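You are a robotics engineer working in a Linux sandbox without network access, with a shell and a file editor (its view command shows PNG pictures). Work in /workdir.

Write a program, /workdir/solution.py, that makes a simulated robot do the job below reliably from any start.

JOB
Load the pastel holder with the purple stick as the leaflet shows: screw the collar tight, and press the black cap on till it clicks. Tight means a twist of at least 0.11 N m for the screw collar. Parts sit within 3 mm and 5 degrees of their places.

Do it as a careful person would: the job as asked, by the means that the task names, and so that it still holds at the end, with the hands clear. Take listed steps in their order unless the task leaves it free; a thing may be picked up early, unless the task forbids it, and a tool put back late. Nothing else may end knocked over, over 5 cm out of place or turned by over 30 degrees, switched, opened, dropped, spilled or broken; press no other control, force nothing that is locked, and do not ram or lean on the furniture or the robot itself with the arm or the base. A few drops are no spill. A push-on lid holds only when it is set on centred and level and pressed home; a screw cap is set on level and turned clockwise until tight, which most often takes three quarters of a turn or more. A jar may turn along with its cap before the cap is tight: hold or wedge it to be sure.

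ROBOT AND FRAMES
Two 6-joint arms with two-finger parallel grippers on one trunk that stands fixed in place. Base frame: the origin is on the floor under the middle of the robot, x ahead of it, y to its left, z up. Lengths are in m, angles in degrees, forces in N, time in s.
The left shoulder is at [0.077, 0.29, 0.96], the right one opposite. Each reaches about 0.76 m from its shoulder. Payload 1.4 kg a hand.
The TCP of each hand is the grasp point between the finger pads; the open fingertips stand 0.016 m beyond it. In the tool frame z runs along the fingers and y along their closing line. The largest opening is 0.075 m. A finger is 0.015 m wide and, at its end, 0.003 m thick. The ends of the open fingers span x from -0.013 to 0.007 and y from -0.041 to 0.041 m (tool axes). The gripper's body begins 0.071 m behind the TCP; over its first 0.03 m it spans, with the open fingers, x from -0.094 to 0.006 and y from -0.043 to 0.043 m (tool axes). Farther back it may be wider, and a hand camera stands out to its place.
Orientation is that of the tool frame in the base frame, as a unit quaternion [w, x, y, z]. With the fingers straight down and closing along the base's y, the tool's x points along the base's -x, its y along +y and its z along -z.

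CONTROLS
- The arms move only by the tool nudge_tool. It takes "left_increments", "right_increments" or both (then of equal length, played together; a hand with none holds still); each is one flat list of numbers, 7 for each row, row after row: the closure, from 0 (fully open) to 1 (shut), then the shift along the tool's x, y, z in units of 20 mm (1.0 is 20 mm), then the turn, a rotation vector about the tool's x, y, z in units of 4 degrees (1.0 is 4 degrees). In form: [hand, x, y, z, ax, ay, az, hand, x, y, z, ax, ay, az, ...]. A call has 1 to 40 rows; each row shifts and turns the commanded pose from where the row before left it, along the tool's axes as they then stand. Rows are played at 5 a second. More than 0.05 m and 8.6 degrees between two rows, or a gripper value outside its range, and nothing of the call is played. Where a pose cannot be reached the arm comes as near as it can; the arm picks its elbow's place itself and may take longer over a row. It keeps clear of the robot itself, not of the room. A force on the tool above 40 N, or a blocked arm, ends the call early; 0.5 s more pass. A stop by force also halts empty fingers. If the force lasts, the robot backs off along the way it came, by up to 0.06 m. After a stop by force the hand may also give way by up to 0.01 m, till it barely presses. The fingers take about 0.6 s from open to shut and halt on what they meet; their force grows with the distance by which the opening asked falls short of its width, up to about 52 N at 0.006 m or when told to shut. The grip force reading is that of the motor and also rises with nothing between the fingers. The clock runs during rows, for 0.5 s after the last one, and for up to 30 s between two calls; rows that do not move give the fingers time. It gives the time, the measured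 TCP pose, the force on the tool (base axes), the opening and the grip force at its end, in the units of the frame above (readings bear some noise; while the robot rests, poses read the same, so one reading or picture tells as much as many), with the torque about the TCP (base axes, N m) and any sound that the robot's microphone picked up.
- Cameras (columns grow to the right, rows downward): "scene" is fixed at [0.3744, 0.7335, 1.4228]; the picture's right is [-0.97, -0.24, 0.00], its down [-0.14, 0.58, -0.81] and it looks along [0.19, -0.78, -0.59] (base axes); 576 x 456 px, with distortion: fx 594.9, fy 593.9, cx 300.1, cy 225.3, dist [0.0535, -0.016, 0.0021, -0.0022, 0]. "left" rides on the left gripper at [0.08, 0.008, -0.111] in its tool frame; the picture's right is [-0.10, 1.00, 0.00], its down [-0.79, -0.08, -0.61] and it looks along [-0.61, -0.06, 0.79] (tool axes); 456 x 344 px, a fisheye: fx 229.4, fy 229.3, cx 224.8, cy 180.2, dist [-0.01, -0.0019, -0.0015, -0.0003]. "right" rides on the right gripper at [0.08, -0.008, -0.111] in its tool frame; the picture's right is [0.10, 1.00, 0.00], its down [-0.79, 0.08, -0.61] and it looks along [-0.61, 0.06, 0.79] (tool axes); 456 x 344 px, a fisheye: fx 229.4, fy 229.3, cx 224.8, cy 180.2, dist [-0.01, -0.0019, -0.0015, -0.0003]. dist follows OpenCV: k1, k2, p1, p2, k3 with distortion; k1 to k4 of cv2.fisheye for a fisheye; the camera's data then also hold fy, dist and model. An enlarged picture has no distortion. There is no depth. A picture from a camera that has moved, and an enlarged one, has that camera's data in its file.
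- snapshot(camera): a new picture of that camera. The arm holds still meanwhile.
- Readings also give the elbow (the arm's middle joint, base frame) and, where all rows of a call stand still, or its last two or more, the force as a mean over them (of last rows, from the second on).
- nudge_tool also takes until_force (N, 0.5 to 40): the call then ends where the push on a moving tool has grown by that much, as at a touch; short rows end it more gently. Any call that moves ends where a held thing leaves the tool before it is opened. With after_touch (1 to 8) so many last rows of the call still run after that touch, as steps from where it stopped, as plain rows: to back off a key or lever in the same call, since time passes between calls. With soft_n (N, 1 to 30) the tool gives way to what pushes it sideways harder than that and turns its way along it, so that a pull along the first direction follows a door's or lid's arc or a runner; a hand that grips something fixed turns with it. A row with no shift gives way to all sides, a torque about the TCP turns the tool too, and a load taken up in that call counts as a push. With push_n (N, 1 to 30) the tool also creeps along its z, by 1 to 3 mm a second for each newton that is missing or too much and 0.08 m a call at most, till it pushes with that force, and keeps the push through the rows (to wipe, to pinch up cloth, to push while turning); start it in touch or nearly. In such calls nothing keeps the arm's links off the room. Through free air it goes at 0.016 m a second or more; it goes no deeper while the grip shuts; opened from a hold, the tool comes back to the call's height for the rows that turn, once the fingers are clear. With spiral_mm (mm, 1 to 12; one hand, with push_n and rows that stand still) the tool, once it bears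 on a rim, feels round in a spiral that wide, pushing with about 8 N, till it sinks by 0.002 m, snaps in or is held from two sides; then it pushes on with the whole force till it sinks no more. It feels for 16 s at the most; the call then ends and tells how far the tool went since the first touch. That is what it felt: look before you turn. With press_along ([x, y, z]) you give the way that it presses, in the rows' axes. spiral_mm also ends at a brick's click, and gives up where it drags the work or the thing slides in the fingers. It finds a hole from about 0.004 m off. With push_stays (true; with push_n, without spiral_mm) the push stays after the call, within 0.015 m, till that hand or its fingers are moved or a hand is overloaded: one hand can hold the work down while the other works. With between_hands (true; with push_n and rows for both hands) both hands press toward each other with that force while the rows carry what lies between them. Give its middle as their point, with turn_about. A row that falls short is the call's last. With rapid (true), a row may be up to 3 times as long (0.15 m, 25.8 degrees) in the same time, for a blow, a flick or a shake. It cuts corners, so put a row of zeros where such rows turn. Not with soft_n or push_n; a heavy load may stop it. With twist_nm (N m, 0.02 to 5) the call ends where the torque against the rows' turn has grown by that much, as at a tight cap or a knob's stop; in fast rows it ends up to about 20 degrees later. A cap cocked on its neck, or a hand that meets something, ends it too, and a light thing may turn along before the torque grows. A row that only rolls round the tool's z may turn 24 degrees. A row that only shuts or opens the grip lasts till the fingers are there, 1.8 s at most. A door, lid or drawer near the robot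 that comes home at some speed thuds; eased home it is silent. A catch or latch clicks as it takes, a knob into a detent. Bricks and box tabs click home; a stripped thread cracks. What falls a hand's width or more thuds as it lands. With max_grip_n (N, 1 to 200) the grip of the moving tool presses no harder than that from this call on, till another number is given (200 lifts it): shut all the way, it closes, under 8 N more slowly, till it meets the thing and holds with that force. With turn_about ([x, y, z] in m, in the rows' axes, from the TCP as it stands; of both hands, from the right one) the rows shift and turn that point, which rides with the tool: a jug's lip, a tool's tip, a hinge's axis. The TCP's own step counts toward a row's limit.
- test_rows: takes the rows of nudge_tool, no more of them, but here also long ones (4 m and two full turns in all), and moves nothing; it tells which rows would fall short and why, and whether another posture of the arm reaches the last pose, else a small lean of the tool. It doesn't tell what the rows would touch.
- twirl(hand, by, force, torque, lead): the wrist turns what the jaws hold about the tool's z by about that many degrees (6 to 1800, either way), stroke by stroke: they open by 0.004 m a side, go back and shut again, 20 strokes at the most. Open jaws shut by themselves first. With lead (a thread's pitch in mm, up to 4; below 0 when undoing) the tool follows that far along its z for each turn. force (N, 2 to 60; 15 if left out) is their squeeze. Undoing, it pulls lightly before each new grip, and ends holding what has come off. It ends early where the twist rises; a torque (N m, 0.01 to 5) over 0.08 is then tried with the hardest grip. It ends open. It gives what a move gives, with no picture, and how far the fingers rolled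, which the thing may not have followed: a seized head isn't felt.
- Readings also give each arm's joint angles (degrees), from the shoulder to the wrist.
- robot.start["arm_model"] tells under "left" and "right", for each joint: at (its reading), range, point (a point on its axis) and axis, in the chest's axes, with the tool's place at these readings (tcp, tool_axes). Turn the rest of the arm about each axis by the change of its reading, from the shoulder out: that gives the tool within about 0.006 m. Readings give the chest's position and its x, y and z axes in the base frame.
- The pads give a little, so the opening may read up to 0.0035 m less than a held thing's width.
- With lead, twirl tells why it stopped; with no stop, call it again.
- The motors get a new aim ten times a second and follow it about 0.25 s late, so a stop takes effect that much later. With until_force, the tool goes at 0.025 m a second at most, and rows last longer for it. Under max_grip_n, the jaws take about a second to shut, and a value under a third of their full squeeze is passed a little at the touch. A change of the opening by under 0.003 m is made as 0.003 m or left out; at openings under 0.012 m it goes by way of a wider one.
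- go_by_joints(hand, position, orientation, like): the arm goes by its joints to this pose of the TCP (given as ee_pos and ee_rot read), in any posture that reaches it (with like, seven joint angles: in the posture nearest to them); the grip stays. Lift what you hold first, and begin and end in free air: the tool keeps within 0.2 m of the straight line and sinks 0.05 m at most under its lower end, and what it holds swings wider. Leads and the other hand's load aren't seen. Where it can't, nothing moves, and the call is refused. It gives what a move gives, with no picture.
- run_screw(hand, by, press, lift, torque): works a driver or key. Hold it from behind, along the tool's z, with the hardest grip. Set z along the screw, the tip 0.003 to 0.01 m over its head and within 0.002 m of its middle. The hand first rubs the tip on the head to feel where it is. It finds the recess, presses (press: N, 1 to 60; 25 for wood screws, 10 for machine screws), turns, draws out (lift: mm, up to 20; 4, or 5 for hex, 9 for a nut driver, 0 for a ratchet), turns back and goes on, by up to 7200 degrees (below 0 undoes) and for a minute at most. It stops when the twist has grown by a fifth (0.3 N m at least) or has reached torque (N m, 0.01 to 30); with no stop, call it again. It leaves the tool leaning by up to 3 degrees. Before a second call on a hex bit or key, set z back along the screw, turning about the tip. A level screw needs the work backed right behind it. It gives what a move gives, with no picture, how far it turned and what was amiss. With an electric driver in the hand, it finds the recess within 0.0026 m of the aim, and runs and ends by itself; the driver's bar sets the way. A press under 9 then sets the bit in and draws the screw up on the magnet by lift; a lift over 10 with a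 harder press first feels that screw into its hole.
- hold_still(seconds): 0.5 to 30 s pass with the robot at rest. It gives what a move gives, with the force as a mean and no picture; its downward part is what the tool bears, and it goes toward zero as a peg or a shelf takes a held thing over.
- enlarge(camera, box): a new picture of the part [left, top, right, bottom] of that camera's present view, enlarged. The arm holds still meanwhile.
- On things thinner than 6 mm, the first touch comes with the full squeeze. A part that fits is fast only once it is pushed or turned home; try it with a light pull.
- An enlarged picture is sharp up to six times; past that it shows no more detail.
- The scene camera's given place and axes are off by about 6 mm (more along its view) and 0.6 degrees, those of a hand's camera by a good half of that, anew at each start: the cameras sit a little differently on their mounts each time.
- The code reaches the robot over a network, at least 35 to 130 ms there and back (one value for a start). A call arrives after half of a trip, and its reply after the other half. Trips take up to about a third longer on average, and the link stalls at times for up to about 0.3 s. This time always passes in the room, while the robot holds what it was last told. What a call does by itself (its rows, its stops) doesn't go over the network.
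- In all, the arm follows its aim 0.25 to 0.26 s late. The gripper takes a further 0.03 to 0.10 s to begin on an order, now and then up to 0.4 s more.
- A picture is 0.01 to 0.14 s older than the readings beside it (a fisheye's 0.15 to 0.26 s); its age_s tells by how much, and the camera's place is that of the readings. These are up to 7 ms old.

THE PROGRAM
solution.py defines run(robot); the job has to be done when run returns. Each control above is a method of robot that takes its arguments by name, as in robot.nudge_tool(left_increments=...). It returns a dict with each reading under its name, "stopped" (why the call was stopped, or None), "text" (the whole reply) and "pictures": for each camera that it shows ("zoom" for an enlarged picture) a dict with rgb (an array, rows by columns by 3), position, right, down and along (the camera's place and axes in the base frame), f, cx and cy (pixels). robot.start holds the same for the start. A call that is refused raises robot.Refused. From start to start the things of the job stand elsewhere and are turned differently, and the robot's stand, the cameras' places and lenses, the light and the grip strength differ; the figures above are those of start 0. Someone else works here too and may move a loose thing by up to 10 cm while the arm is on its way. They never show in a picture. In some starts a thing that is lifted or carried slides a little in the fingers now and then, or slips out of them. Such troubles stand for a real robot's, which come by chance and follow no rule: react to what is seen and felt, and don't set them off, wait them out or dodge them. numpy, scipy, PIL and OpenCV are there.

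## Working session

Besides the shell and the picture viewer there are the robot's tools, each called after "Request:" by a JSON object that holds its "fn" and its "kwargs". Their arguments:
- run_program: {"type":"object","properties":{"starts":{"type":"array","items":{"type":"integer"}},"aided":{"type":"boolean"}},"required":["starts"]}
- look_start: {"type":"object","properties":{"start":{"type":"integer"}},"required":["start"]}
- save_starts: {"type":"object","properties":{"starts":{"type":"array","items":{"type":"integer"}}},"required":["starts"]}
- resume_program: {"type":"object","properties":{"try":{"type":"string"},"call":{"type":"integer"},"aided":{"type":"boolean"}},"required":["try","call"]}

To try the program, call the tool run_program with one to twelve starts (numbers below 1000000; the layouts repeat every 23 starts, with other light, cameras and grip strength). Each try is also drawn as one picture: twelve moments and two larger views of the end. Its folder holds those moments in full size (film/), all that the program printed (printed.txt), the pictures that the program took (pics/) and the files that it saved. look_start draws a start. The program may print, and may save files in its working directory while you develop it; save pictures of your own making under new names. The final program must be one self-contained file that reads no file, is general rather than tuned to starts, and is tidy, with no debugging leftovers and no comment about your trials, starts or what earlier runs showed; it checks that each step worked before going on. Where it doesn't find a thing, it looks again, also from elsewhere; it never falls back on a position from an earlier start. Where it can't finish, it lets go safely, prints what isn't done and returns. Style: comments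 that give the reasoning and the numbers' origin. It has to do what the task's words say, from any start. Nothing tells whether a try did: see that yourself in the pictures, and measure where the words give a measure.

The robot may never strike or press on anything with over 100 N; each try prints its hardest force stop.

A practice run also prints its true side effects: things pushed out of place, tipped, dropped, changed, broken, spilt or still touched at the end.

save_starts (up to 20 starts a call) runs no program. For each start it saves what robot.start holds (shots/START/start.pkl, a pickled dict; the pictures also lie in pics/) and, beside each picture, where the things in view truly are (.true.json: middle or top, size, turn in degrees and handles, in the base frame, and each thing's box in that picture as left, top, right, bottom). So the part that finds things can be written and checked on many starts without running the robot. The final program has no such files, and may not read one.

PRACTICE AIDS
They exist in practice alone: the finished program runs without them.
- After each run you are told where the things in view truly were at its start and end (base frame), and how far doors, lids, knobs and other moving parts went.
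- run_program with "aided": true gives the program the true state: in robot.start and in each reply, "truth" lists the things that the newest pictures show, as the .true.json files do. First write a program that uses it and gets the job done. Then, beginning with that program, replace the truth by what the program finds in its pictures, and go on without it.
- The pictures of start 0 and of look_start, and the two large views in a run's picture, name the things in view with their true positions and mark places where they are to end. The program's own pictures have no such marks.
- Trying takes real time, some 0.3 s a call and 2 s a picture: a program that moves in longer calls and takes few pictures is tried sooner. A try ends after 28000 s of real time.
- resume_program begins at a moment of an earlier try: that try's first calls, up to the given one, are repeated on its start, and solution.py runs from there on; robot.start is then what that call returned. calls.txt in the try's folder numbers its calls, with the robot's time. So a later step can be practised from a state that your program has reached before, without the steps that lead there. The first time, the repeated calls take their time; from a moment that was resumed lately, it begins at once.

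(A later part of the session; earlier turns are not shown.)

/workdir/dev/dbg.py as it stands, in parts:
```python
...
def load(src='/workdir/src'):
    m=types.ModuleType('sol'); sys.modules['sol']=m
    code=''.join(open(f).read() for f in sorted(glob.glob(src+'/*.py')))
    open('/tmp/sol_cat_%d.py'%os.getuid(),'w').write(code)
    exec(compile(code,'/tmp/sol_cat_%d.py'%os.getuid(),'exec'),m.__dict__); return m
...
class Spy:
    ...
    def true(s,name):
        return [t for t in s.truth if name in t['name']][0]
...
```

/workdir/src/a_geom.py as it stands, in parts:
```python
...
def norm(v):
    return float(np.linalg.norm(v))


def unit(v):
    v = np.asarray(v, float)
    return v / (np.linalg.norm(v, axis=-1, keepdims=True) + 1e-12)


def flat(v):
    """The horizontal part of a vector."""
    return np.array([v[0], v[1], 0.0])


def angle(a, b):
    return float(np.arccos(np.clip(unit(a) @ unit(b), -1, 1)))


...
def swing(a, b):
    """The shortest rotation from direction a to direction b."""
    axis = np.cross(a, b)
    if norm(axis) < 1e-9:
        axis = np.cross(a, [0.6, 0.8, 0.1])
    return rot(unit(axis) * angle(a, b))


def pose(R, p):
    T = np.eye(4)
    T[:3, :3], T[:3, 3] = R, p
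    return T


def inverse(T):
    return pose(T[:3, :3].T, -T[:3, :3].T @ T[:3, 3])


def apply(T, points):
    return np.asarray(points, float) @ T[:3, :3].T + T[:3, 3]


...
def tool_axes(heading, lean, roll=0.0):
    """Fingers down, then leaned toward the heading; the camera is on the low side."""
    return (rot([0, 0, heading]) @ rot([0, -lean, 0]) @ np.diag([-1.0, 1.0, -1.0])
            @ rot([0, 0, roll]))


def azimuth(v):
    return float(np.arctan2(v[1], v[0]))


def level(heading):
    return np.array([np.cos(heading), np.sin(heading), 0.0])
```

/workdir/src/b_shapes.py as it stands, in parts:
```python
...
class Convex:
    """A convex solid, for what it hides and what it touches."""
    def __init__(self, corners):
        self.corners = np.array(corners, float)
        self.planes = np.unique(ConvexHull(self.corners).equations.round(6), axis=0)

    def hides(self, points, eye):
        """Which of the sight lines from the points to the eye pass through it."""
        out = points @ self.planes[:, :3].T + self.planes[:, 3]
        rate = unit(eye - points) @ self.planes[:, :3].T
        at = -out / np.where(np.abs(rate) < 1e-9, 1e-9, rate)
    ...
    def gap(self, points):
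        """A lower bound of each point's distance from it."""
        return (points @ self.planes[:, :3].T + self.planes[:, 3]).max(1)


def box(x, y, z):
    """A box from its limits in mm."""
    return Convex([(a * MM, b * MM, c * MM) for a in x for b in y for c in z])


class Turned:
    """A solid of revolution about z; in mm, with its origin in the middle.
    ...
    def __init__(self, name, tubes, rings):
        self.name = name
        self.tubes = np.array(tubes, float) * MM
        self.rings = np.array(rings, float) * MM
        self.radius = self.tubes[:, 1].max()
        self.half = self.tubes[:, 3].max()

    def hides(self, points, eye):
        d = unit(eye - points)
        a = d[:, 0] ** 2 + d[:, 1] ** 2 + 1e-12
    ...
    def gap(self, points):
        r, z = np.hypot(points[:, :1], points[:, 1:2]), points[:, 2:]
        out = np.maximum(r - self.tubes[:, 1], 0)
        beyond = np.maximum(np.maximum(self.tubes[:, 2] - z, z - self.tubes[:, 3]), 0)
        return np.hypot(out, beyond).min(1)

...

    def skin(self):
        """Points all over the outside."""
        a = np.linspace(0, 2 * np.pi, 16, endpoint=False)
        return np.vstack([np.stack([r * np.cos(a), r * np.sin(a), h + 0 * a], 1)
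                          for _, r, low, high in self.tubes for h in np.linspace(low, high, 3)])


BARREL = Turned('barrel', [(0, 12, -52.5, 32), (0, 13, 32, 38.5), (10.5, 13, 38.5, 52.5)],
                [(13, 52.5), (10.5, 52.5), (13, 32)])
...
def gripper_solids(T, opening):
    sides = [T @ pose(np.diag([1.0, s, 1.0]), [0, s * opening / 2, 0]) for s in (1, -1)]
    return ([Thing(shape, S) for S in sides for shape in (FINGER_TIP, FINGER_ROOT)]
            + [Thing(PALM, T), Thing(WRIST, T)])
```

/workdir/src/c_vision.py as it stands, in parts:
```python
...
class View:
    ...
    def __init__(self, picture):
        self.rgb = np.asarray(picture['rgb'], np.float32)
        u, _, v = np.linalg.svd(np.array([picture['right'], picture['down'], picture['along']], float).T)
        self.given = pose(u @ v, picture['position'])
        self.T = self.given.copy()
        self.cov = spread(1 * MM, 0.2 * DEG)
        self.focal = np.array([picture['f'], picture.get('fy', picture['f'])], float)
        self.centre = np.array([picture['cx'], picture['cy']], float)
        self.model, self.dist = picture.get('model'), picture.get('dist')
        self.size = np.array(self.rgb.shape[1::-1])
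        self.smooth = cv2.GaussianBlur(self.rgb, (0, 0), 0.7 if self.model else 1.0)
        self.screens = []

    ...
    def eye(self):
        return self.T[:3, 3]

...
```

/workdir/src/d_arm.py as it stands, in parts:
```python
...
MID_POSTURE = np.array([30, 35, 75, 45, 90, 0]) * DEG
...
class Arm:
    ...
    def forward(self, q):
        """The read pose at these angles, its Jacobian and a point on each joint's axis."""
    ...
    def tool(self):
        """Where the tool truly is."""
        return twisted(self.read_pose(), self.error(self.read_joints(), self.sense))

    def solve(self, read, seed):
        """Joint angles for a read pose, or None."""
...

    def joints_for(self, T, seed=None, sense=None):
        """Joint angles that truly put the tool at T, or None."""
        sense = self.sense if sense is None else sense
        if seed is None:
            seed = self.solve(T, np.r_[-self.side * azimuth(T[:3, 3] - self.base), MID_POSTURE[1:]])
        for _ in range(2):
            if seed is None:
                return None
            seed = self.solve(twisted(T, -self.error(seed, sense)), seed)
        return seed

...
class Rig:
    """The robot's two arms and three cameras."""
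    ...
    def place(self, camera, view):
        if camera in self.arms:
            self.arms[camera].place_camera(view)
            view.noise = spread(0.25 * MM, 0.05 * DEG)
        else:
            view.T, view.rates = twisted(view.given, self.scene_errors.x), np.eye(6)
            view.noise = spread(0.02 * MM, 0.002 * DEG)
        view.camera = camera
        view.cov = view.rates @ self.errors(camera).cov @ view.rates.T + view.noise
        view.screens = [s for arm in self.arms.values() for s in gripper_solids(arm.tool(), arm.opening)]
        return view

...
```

View /workdir/dev/out/m.png

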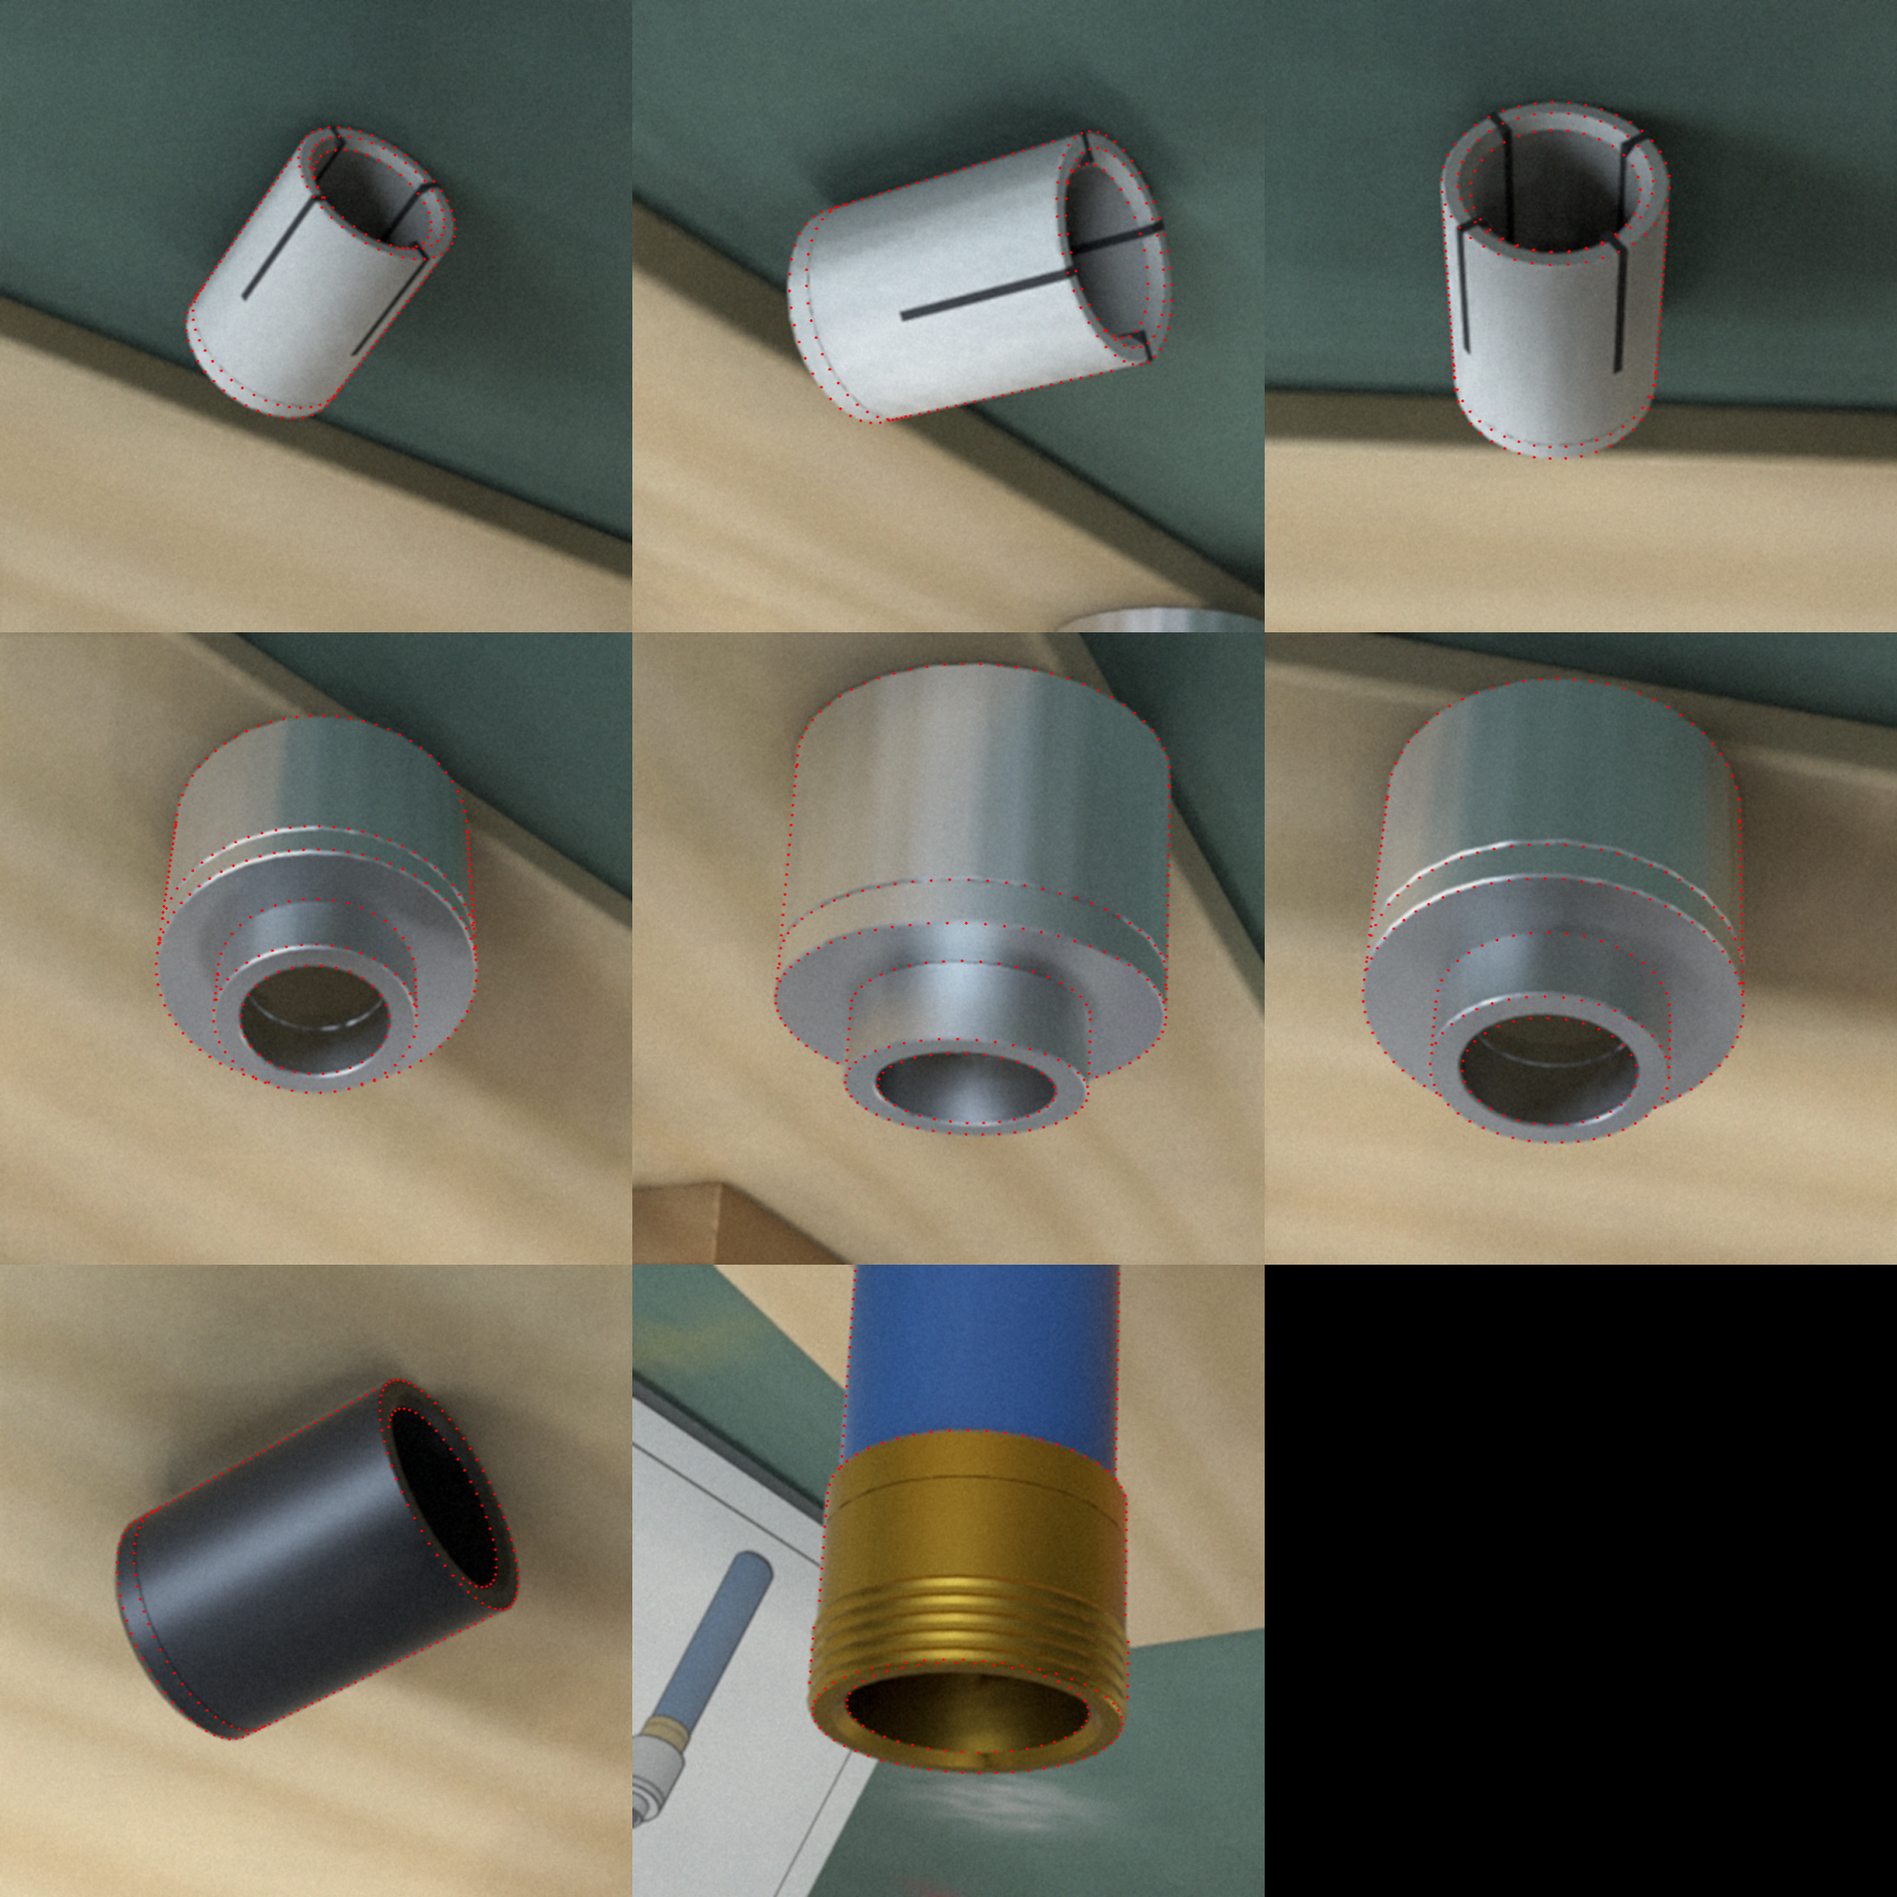

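```bash
cd /workdir && python3 - <<'EOF'
import json,glob,collections
S=collections.defaultdict(set)
for f in glob.glob('shots/*/pics/*.true.json'):
    for t in json.load(open(f))['things']:
        if 'size' in t: S[t['name']].add(tuple(t['size']))
        if 'leaflet' in t['name']: print(f.split('/')[1],t['centre'],t['yaw'],end=' | ')
for k,v in S.items(): print(k,v)
EOF
python3 - <<'EOF'
import re
s=open('/workdir/src/b_shapes.py').read()
s=s[:s.index("BARREL = Turned(")]
s=s.replace('''        self.planes = np.unique(ConvexHull(self.corners).equations.round(6), axis=0)
''','''        self.planes = np.unique(ConvexHull(self.corners).equations.round(6), axis=0)
        on = np.abs(self.corners @ self.planes[:, :3].T + self.planes[:, 3]) < 0.02 * MM
        self.skin = np.vstack([np.linspace(a, b, 2 + int(norm(a - b) / (12 * MM)))
                               for i, a in enumerate(self.corners) for j, b in enumerate(self.corners[:i])
                               if (on[i] & on[j]).sum() >= 2])
''')
s=s.replace("return (points @ self.planes[:, :3].T + self.planes[:, 3]).max(1)","return (points @ self.planes[:, :3].T + self.planes[:, 3]).max(-1)")
s=s.replace('''        r, z = np.hypot(points[:, :1], points[:, 1:2]), points[:, 2:]
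''','''        r, z = np.hypot(points[..., :1], points[..., 1:2]), points[..., 2:]
''').replace("return np.hypot(out, beyond).min(1)","return np.hypot(out, beyond).min(-1)")
s=s[:s.index("    def skin(self):")].rstrip()+"\n\n\n"
s=s.replace('''        self.half = self.tubes[:, 3].max()
''','''        self.half = self.tubes[:, 3].max()
        self.skin = np.array([r * level(a) + h * UP for _, r, low, high in self.tubes if high - low > 3 * MM
                              for h in (low, high) for a in np.radians(range(0, 360, 30))])
''')
s+='''# The parts' sizes were measured in enlarged pictures. Each has z up as it sits in the holder.
BARREL = Turned('barrel', [(0, 12, -52.5, 32.5), (0, 13, 32.5, 36.5), (10.4, 13, 36.5, 44),
                           (10.4, 13.3, 44, 51.5), (11.4, 12.9, 51.5, 52.5)],
                [(12.9, 52.5), (10.3, 51.5), (13, 32.5)])
COLLET = Turned('collet', [(0, 9.2, -14, -13.2), (0, 10, -13.2, -11), (7.5, 10, -11, 13), (8.5, 10, 13, 14)],
                [(10, 14), (8.5, 14), (7.5, 13), (10, -13.2)])
STICK = Turned('purple stick', [(0, 7, -27.5, 27.5)], [(7, 27.2), (7, -27.2)])
COLLAR = Turned('collar', [(13.8, 17, -15.5, 4.5), (7.7, 17, 4.5, 8.5), (7.7, 10.5, 8.5, 15.5)],
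                [(17, -15.5), (13.8, -15.5), (17, 8.5), (10.5, 8.5), (10.5, 15.5), (7.7, 15.5)])
CAP = Turned('cap', [(12, 14, -18, -17), (10.9, 14, -17, 15), (0, 14, 15, 18)],
             [(14, -18), (10.9, -17), (14, 17.7)])

# The board and what is fixed on it, from the middle of its top.
TABLE_Z = 0.740
BOARD_Z = 0.748
BOARD_HALF = np.array([0.11, 0.22])
BOARD = box((-110, 110), (-220, 220), (-8, 0))
BLOCK = box((-5, 65), (-35, 35), (0, 32))
RACK = box((-20, 20), (50, 200), (0, 18))
SOCKET = np.array([0.030, 0.0, 0.0])
RACK_STICKS = np.array([[0.0, 0.075, 0.0275], [0.0, 0.175, 0.0275]])
# The leaflet leans back from behind the board; this wedge is the nearest it may stand.
LEAFLET = Convex(np.array([(x, y, z) for y in (-300, 300) for x, z in ((128, -8), (250, 265), (330, -8))]) * MM)

# The hand in the tool frame, as the other hand's camera shows it; a finger's inner face is at y = 0.
FINGER_TIP = Convex(np.array([(7, 0, 16), (-4, 0, 16), (7, 2.5, 16), (-4, 2.5, 16),
                              (7, 0, -18), (-33, 0, -18), (7, 8, -18), (-33, 7, -18)]) * MM)
FINGER_ROOT = Convex(np.array([(7, 0, -18), (-33, 0, -18), (7, 8, -18), (-33, 7, -18), (7, 0, -61), (7, 27, -61),
                               (7, 27, -50), (-94, 0, -49), (-94, 0, -61), (-94, 14, -61)]) * MM)
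HAND = [box((-94, 7), (-46, 46), (-84, -61)), box((-75, -13), (-31, 31), (-200, -84)),
        box((-14, 100), (-21, 21), (-132, -100))]  # the fingers' rails, the motors, the camera on its stalk


class Thing:
    """A shape at a pose."""

    def __init__(self, shape, T):
        self.shape, self.T = shape, T

    @property
    def at(self):
        return self.T[:3, 3]

    @property
    def axis(self):
        return self.T[:3, 2]

    @property
    def skin(self):
        return apply(self.T, self.shape.skin)

    def end(self, side):
        """The middle of a turned thing's upper (+1) or lower (-1) end."""
        return self.at + side * self.shape.half * self.axis

    def moved(self, T):
        return Thing(self.shape, T @ self.T)

    def hides(self, points, eye):
        back = inverse(self.T)
        return self.shape.hides(apply(back, points), apply(back, eye))

    def gap(self, points):
        return self.shape.gap(apply(inverse(self.T), points))


def standing(shape, at, axis=UP):
    return Thing(shape, pose(swing(UP, axis), at))


def hand_solids(opening, T=np.eye(4)):
    sides = [T @ pose(np.diag([1.0, s, 1.0]), [0, s * opening / 2, 0]) for s in (1, -1)]
    return [Thing(shape, S) for shape in (FINGER_TIP, FINGER_ROOT) for S in sides] + [Thing(s, T) for s in HAND]


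def clearance(poses, solids, obstacles):
    """For each pose (n x 4 x 4) of the solids, their least distance from the table and the obstacles."""
    R, p = poses[:, :3, :3], poses[:, None, :3, 3]
    points = np.vstack([s.skin for s in solids]) @ R.transpose(0, 2, 1) + p
    gaps = points[..., 2].min(1) - TABLE_Z
    for obstacle in obstacles:
        gaps = np.minimum(gaps, obstacle.gap(points).min(1))
        if isinstance(obstacle.shape, Turned):  # slim enough to pass between the solids' edges
            local = (obstacle.skin - p) @ R
            gaps = np.minimum(gaps, np.min([s.gap(local).min(1) for s in solids], 0))
    return gaps
'''
open('/workdir/src/b_shapes.py','w').write(s)

s=open('/workdir/src/c_vision.py').read()
s=s.replace("self.centre = np.array([picture['cx'], picture['cy']], float)","self.centre = np.array([picture['cx'], picture['cy']], float) - 0.5  # pixels' middles are at halves")
open('/workdir/src/c_vision.py','w').write(s)

s=open('/workdir/src/d_arm.py').read()
s=s.replace("gripper_solids(arm.tool(), arm.opening)","hand_solids(arm.opening, arm.tool())[:-1]")
s=s.replace('''    def joints_for(self, T, seed=None, sense=None):''','''    def postures(self, reads):
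        """Joint angles for many read poses (n x 4 x 4) at once, in closed form; NaN where too far.

        The first joint turns a plane that holds the wrist's middle; three joints bend in that plane.
        """
        up = self.axes[0] * np.sign(self.axes[0][2])
        out = unit(flat(self.points[5] - self.base))
        frame = np.array([out, np.cross(up, out), up])
        wrist_home = self.points[4] + self.axes[4] * ((self.points[5] - self.points[4]) @ self.axes[4])
        reads = np.concatenate([reads, [self.home]])
        wrist = (reads[:, :3, :3] @ apply(inverse(self.home), wrist_home) + reads[:, :3, 3] - self.base) @ frame.T
        yaw = np.arctan2(wrist[:, 1], wrist[:, 0])
        R = Rotation.from_rotvec(-yaw[:, None] * UP).as_matrix() @ frame @ reads[:, :3, :3]
        pitch, swivel = np.arctan2(R[:, 2, 2], R[:, 0, 2]), np.arcsin(np.clip(R[:, 1, 2], -1, 1))
        hinge = np.cos(pitch)[:, None] * R[:, 2] - np.sin(pitch)[:, None] * R[:, 0]
        roll = -np.arctan2(hinge[:, 1], hinge[:, 0])
        shoulder, elbow, knuckle = ((self.points[1:4] - self.base) @ frame.T) @ [1, 0, 1j]  # in the plane
        wrist = np.hypot(wrist[:, 0], wrist[:, 1]) + 1j * wrist[:, 2]
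        span = wrist - np.exp(1j * (pitch - pitch[-1])) * (wrist[-1] - knuckle) - shoulder
        upper, fore, far = abs(elbow - shoulder), abs(knuckle - elbow), np.abs(span)
        with np.errstate(invalid='ignore'):
            lift = np.angle(span) + np.arccos((far ** 2 + upper ** 2 - fore ** 2) / (2 * far * upper))
            drop = np.angle(span) - np.arccos((far ** 2 + fore ** 2 - upper ** 2) / (2 * far * fore))
        q = np.stack([yaw, lift, drop - lift, pitch - drop, swivel, roll], 1)
        z = self.home[:3, 2]
        ways = np.array([up, -frame[1], -frame[1], -frame[1], np.cross(z, frame[1]), z])
        q = self.zero + (q[:-1] - q[-1]) * np.sign((ways * self.axes).sum(1))
        middle = self.limits.mean(1)
        return middle + (q - middle + np.pi) % (2 * np.pi) - np.pi

    def strain(self, poses):
        """0 for an easy posture, 1 at 5 degrees from a joint's stop or at a nearly straight elbow."""
        q = self.postures(poses)
        room = np.minimum(q - self.limits[:, 0], self.limits[:, 1] - q) / DEG
        room[:, 2] = (room[:, 2] - 18) / 2
        room[:, 4] -= 10  # the wrist locks where this joint nears its stops
        return np.nan_to_num((np.maximum(25 - room.min(1), 0) / 20) ** 2, nan=np.inf)

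    def joints_for(self, T, seed=None, sense=None):''')
s=s.replace('''            seed = self.solve(T, np.r_[-self.side * azimuth(T[:3, 3] - self.base), MID_POSTURE[1:]])
''','''            seed = self.postures(T[None])[0]
            if np.isnan(seed).any():
                return None
''')
open('/workdir/src/d_arm.py','w').write(s)
EOF
cat > dev/t16.py <<'EOF'
from dbg import *
st=pickle.load(open('/workdir/shots/3/start.pkl','rb'))
class R: start=st
g=Rig(R)
for a in g.arms.values():
    Q=np.random.uniform(*np.radians([[-60,-10,30,-80,20,-110],[60,90,160,80,160,110]]),(200,6))
    T=np.array([a.forward(q)[0] for q in Q]); t=time.time(); e=np.abs(a.postures(T)-Q)/DEG; print(np.nanmedian(e,0)*100,np.nanmax(e,0),np.isnan(e).any(1).sum(),time.time()-t)
    print(np.degrees(a.limits).T, a.base)
print(sum(len(s.shape.skin) for s in hand_solids(0.03)))
def grasp(heading,lean,at,zq=0.006): return pose(tool_axes(heading,lean),at)@pose(np.eye(3),[0,0,-zq])
for bx,by in [(0.617,0.1),(0.467,0.1),(0.517,-0.05),(0.517,0.05),(0.517,0),(0.567,-0.1),(0.567,0),(0.467,-0.1),(0.517,0.1),(0.567,-0.05)]:
  Bd=pose(np.eye(3),[bx-.03,by,BOARD_Z]); B=apply(Bd,SOCKET)
  fix=[Thing(s,Bd) for s in(BOARD,BLOCK,RACK,LEAFLET)]+[standing(STICK,p) for p in apply(Bd,RACK_STICKS)]
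  collar=standing(COLLAR,flat(B)+0.8605*UP); stick=standing(STICK,flat(B)+0.8675*UP)
  res=[]
  for hn,mn in(('left','right'),('right','left')):
    H,M=g.arms[hn],g.arms[mn]; hs=np.radians(np.arange(-180,180,5))
    C=[(h,l,z) for h in hs for l in np.radians([-80,-70,-60,-50,60,65,70,75]) for z in (0.812,0.822)]
    P=np.array([grasp(h,l,flat(B)+z*UP,0.008) for h,l,z in C]); s=H.strain(P); ok=np.where(s<1)[0]
    c=np.minimum(clearance(P[ok],hand_solids(0.04),fix)-0.006,clearance(P[ok],hand_solids(0.024),[collar])-0.003); ok=ok[c>0]
    for kind in (1,-1):
      best=(0,)
      for ml in (40,55,70,80,90):
        PM=np.array([grasp(h,ml*DEG,flat(B)+0.859*UP) for h in hs]); sm=M.strain(PM)<1
        sm[sm]=clearance(PM[sm],hand_solids(0.046),fix)>0.008
        if not sm.any(): continue
        for i in [i for i in ok if np.sign(C[i][1])==kind and round(C[i][0]/DEG)%10==0]:
            n=(clearance(PM[sm],hand_solids(0.046),hand_solids(0.024,P[i]))>0.008)
            if n.sum()*5>best[0]: best=(int(n.sum()*5),'ml',ml,'mh',int(hs[sm][n].min()/DEG),int(hs[sm][n].max()/DEG),'H',round(C[i][0]/DEG),round(C[i][1]/DEG),C[i][2],round(float(s[i]),1))
      print(bx,by,'helper',hn,kind,best)
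EOF
time python3 dev/t16.py
```

```text
14 [0.689, 0.06, 0.873] -87.0 | 14 [0.689, 0.06, 0.873] -87.0 | 14 [0.689, 0.06, 0.873] -87.0 | collet {(0.02, 0.02, 0.028)}
purple pastel stick {(0.014, 0.014, 0.055)}
screw collar {(0.034, 0.034, 0.031)}
holder cap {(0.028, 0.028, 0.036)}
orange pastel stick {(0.014, 0.014, 0.055)}
holder barrel {(0.026, 0.026, 0.105)}
loading board {(0.44, 0.22, 0.04)}
teal pastel stick {(0.014, 0.014, 0.055)}
holder leaflet {(0.42, 0.193, 0.265)}
[0.3 0.4 0.6 0.6 0.3 0.7] [0.  0.  0.  0.1 0.  0. ] 0 0.0011014938354492188
[[-148.  -88.    2.  -88.    2. -118.]
 [ 173.  118.  175.   88.  178.  118.]] [0.1 0.3 0.9]
[0.2 0.4 0.6 0.4 0.5 0.4] [0.  0.  0.  0.1 0.  0.1] 0 0.0007498264312744141
[[-148.  -88.    2.  -88.    2. -118.]
 [ 173.  118.  175.   88.  178.  118.]] [ 0.1 -0.3  0.9]
550
0.617 0.1 helper left 1 (0,)
0.617 0.1 helper left -1 (0,)
0.617 0.1 helper right 1 (0,)
0.617 0.1 helper right -1 (0,)
0.467 0.1 helper left 1 (0,)
0.467 0.1 helper left -1 (80, 'ml', 90, 'mh', 5, 100, 'H', 70, -50, 0.812, 0.0)
0.467 0.1 helper right 1 (0,)
0.467 0.1 helper right -1 (130, 'ml', 70, 'mh', -105, 20, 'H', -70, -60, 0.812, 0.3)
0.517 -0.05 helper left 1 (0,)
0.517 -0.05 helper left -1 (0,)
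0.517 -0.05 helper right 1 (0,)
0.517 -0.05 helper right -1 (120, 'ml', 70, 'mh', -105, 10, 'H', -80, -60, 0.812, 0.1)
0.517 0.05 helper left 1 (0,)
0.517 0.05 helper left -1 (0,)
0.517 0.05 helper right 1 (0,)
0.517 0.05 helper right -1 (120, 'ml', 70, 'mh', -105, 10, 'H', -80, -60, 0.812, 0.7)
0.517 0 helper left 1 (0,)
0.517 0 helper left -1 (0,)
0.517 0 helper right 1 (0,)
0.517 0 helper right -1 (120, 'ml', 70, 'mh', -105, 10, 'H', -80, -60, 0.812, 0.1)
0.567 -0.1 helper left 1 (0,)
0.567 -0.1 helper left -1 (0,)
0.567 -0.1 helper right 1 (0,)
0.567 -0.1 helper right -1 (110, 'ml', 80, 'mh', -100, 5, 'H', -90, -60, 0.812, 0.1)
0.567 0 helper left 1 (0,)
0.567 0 helper left -1 (0,)
0.567 0 helper right 1 (0,)
0.567 0 helper right -1 (45, 'ml', 70, 'mh', -95, -55, 'H', -90, -50, 0.812, 1.0)
0.467 -0.1 helper left 1 (0,)
0.467 -0.1 helper left -1 (75, 'ml', 70, 'mh', 35, 105, 'H', 70, -50, 0.812, 0.3)
0.467 -0.1 helper right 1 (0,)
0.467 -0.1 helper right -1 (140, 'ml', 70, 'mh', -115, 20, 'H', -70, -60, 0.812, 0.4)
0.517 0.1 helper left 1 (0,)
0.517 0.1 helper left -1 (0,)
0.517 0.1 helper right 1 (0,)
0.517 0.1 helper right -1 (0,)
0.567 -0.05 helper left 1 (0,)
0.567 -0.05 helper left -1 (0,)
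0.567 -0.05 helper right 1 (0,)
0.567 -0.05 helper right -1 (105, 'ml', 80, 'mh', -95, 5, 'H', -90, -60, 0.812, 0.5)
real	0m6.591s
user	0m6.414s
sys	0m0.292s
```

```bash
cd /workdir && cat > dev/t17.py <<'EOF'
from dbg import *
st=pickle.load(open('/workdir/shots/3/start.pkl','rb'))
class R: start=st
g=Rig(R)
def grasp(heading,lean,at,zq=0.006): return pose(tool_axes(heading,lean),at)@pose(np.eye(3),[0,0,-zq])
bx,by=0.517,0.1
Bd=pose(np.eye(3),[bx-.03,by,BOARD_Z]); B=apply(Bd,SOCKET)
fix=[Thing(s,Bd) for s in(BOARD,BLOCK,RACK,LEAFLET)]+[standing(STICK,p) for p in apply(Bd,RACK_STICKS)]
collar=standing(COLLAR,flat(B)+0.8605*UP); barrel=standing(BARREL,flat(B)+0.8005*UP)
brass=standing(Turned('b',[(0,13.3,-10,10)],[(1,1)]),flat(B)+0.843*UP)
for z in (0.812,0.822,0.828,0.836):
  for l in (60,65,70,75,80):
    P=np.array([grasp(-20*DEG,l*DEG,flat(B)+z*UP,0.010)])
    print(z,l,[round(clearance(P,hand_solids(0.024),[o])[0]*1e3) for o in fix+[collar,brass]],np.degrees(g.arms['left'].postures(P))[0])
for h in range(60,130,10):
  for l in (-50,-60,-70):
    P=np.array([grasp(h*DEG,l*DEG,flat(B)+0.824*UP,0.006)])
    print(h,l,[round(clearance(P,hand_solids(0.034),[o])[0]*1e3) for o in fix+[collar,brass]],np.degrees(g.arms['left'].postures(P))[0])
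EOF
time python3 dev/t17.py
```

```text
0.812 60 [32, 23, 37, 40, 25, 40, -1, -1] [ 24.9  32.3 126.8 -39.   94.3   2.5]
0.812 65 [20, 23, 28, 28, 23, 28, -1, 0] [ 25.1  34.2 130.5 -49.6  94.6   2.2]
0.812 70 [8, 16, 16, 16, 16, 16, 0, 0] [ 25.2  37.1 133.3 -60.3  94.9   1.8]
0.812 75 [-4, 4, 4, 4, 4, 4, 1, 0] [ 25.3  40.8 135.3 -71.   95.1   1.4]
0.812 80 [-7, -7, -7, -7, -7, -7, -7, -7] [ 25.4  45.3 136.3 -81.6  95.4   1. ]
0.822 60 [42, 33, 47, 50, 33, 50, -2, -1] [ 24.9  30.4 126.6 -36.9  94.3   2.5]
0.822 65 [30, 33, 38, 38, 30, 38, -1, -1] [ 25.1  32.1 130.4 -47.4  94.6   2.2]
0.822 70 [18, 26, 26, 26, 26, 26, -1, -1] [ 25.2  34.8 133.5 -58.2  94.9   1.8]
0.822 75 [6, 14, 14, 14, 14, 14, -1, -1] [ 25.3  38.4 135.7 -69.   95.1   1.4]
0.822 80 [-4, 3, 3, 3, 3, 3, -1, -1] [ 25.4  42.8 136.9 -79.7  95.4   1. ]
0.828 60 [48, 39, 53, 56, 38, 56, -1, -1] [ 24.9  29.3 126.4 -35.6  94.3   2.5]
0.828 65 [36, 39, 44, 44, 35, 44, -1, -1] [ 25.1  30.9 130.4 -46.1  94.6   2.2]
0.828 70 [24, 32, 32, 32, 32, 32, -1, -1] [ 25.2  33.4 133.5 -56.9  94.9   1.8]
0.828 75 [12, 20, 20, 20, 20, 20, -1, -1] [ 25.3  36.9 135.8 -67.7  95.1   1.4]
0.828 80 [1, 9, 9, 9, 9, 9, -1, -1] [ 25.4  41.3 137.2 -78.5  95.4   1. ]
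0.836 60 [56, 47, 61, 64, 45, 64, -2, -1] [ 24.9  27.8 126.2 -33.9  94.3   2.5]
0.836 65 [44, 47, 52, 52, 43, 52, -1, -1] [ 25.1  29.3 130.2 -44.4  94.6   2.2]
0.836 70 [32, 40, 40, 40, 40, 40, -1, -1] [ 25.2  31.7 133.5 -55.1  94.9   1.8]
0.836 75 [20, 28, 28, 28, 28, 28, -1, -1] [ 25.3  35.  136.  -66.   95.1   1.4]
0.836 80 [9, 17, 17, 17, 17, 17, -1, -1] [ 25.4  39.3 137.6 -76.8  95.4   1. ]
60 -50 [39, 21, 29, 23, 32, 47, 4, 4] [ 6.5  nan  nan  nan 45.4 55.9]
60 -60 [22, 14, 20, 15, 28, 30, 7, 4] [ 5.4  nan  nan  nan 38.  47.6]
60 -70 [6, 6, 14, -1, 14, 14, 8, 4] [ 4.9  nan  nan  nan 31.7 36.1]
70 -50 [39, 25, 25, 38, 21, 35, 4, 4] [ 5.5 85.5 20.4 90.8 42.1 68.1]
70 -60 [22, 15, 10, 30, 17, 30, 6, 4] [ 4.3  nan  nan  nan 33.5 60.7]
70 -70 [6, 6, -1, 14, 11, 14, 8, 4] [ 3.7  nan  nan  nan 25.6 49.5]
80 -50 [39, 25, 21, 47, 9, 25, 4, 4] [ 5.  65.6 60.2 60.2 40.3 82.2]
80 -60 [22, 17, 7, 30, 4, 24, 6, 4] [ 3.7 71.3 55.9 63.6 30.6 77.5]
80 -70 [6, 11, -7, 14, -1, 14, 8, 4] [ 3.  79.2 47.4 71.9 21.1 70.3]
90 -50 [39, 26, 21, 47, -2, 30, 4, 4] [ 5.  55.6 80.4 38.1 40.3 97.7]
90 -60 [22, 21, 4, 30, -7, 27, 7, 4] [ 3.6 59.2 80.9 33.7 30.2 97.2]
90 -70 [6, 13, -9, 14, -9, 2, 8, 4] [ 2.9 63.3 81.1 27.8 20.2 98.4]
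100 -50 [39, 25, 21, 47, -4, 32, 4, 4] [  5.6  48.3  96.1  17.9  42.5 113.5]
100 -60 [22, 17, 4, 30, -6, 29, 6, 4] [  4.2  51.6  99.    6.4  32.9 116.9]
100 -70 [6, 11, -9, 14, -7, 3, 8, 4] [  3.5  55.9 101.8 -10.3  24.  125. ]
110 -50 [39, 25, 21, 47, 7, 30, 4, 4] [  7.   43.1 108.4   0.1  47.  128.4]
110 -60 [22, 15, 4, 30, 2, 27, 6, 4] [  5.6  47.2 112.2 -16.2  38.7 133.8]
110 -70 [6, 6, -7, 14, -8, 2, 8, 4] [  4.9  53.5 114.5 -37.1  31.5 143.6]
120 -50 [39, 21, 21, 47, -2, 25, 4, 4] [  9.2  39.5 118.  -14.5  53.6 141.8]
120 -60 [22, 14, 4, 30, -2, 25, 7, 4] [  7.9  44.8 121.8 -33.4  46.9 147.3]
120 -70 [6, 6, -9, 14, -8, 14, 8, 4] [  7.2  52.8 123.  -54.8  41.6 155.8]
real	0m0.596s
user	0m0.729s
sys	0m0.068s
```

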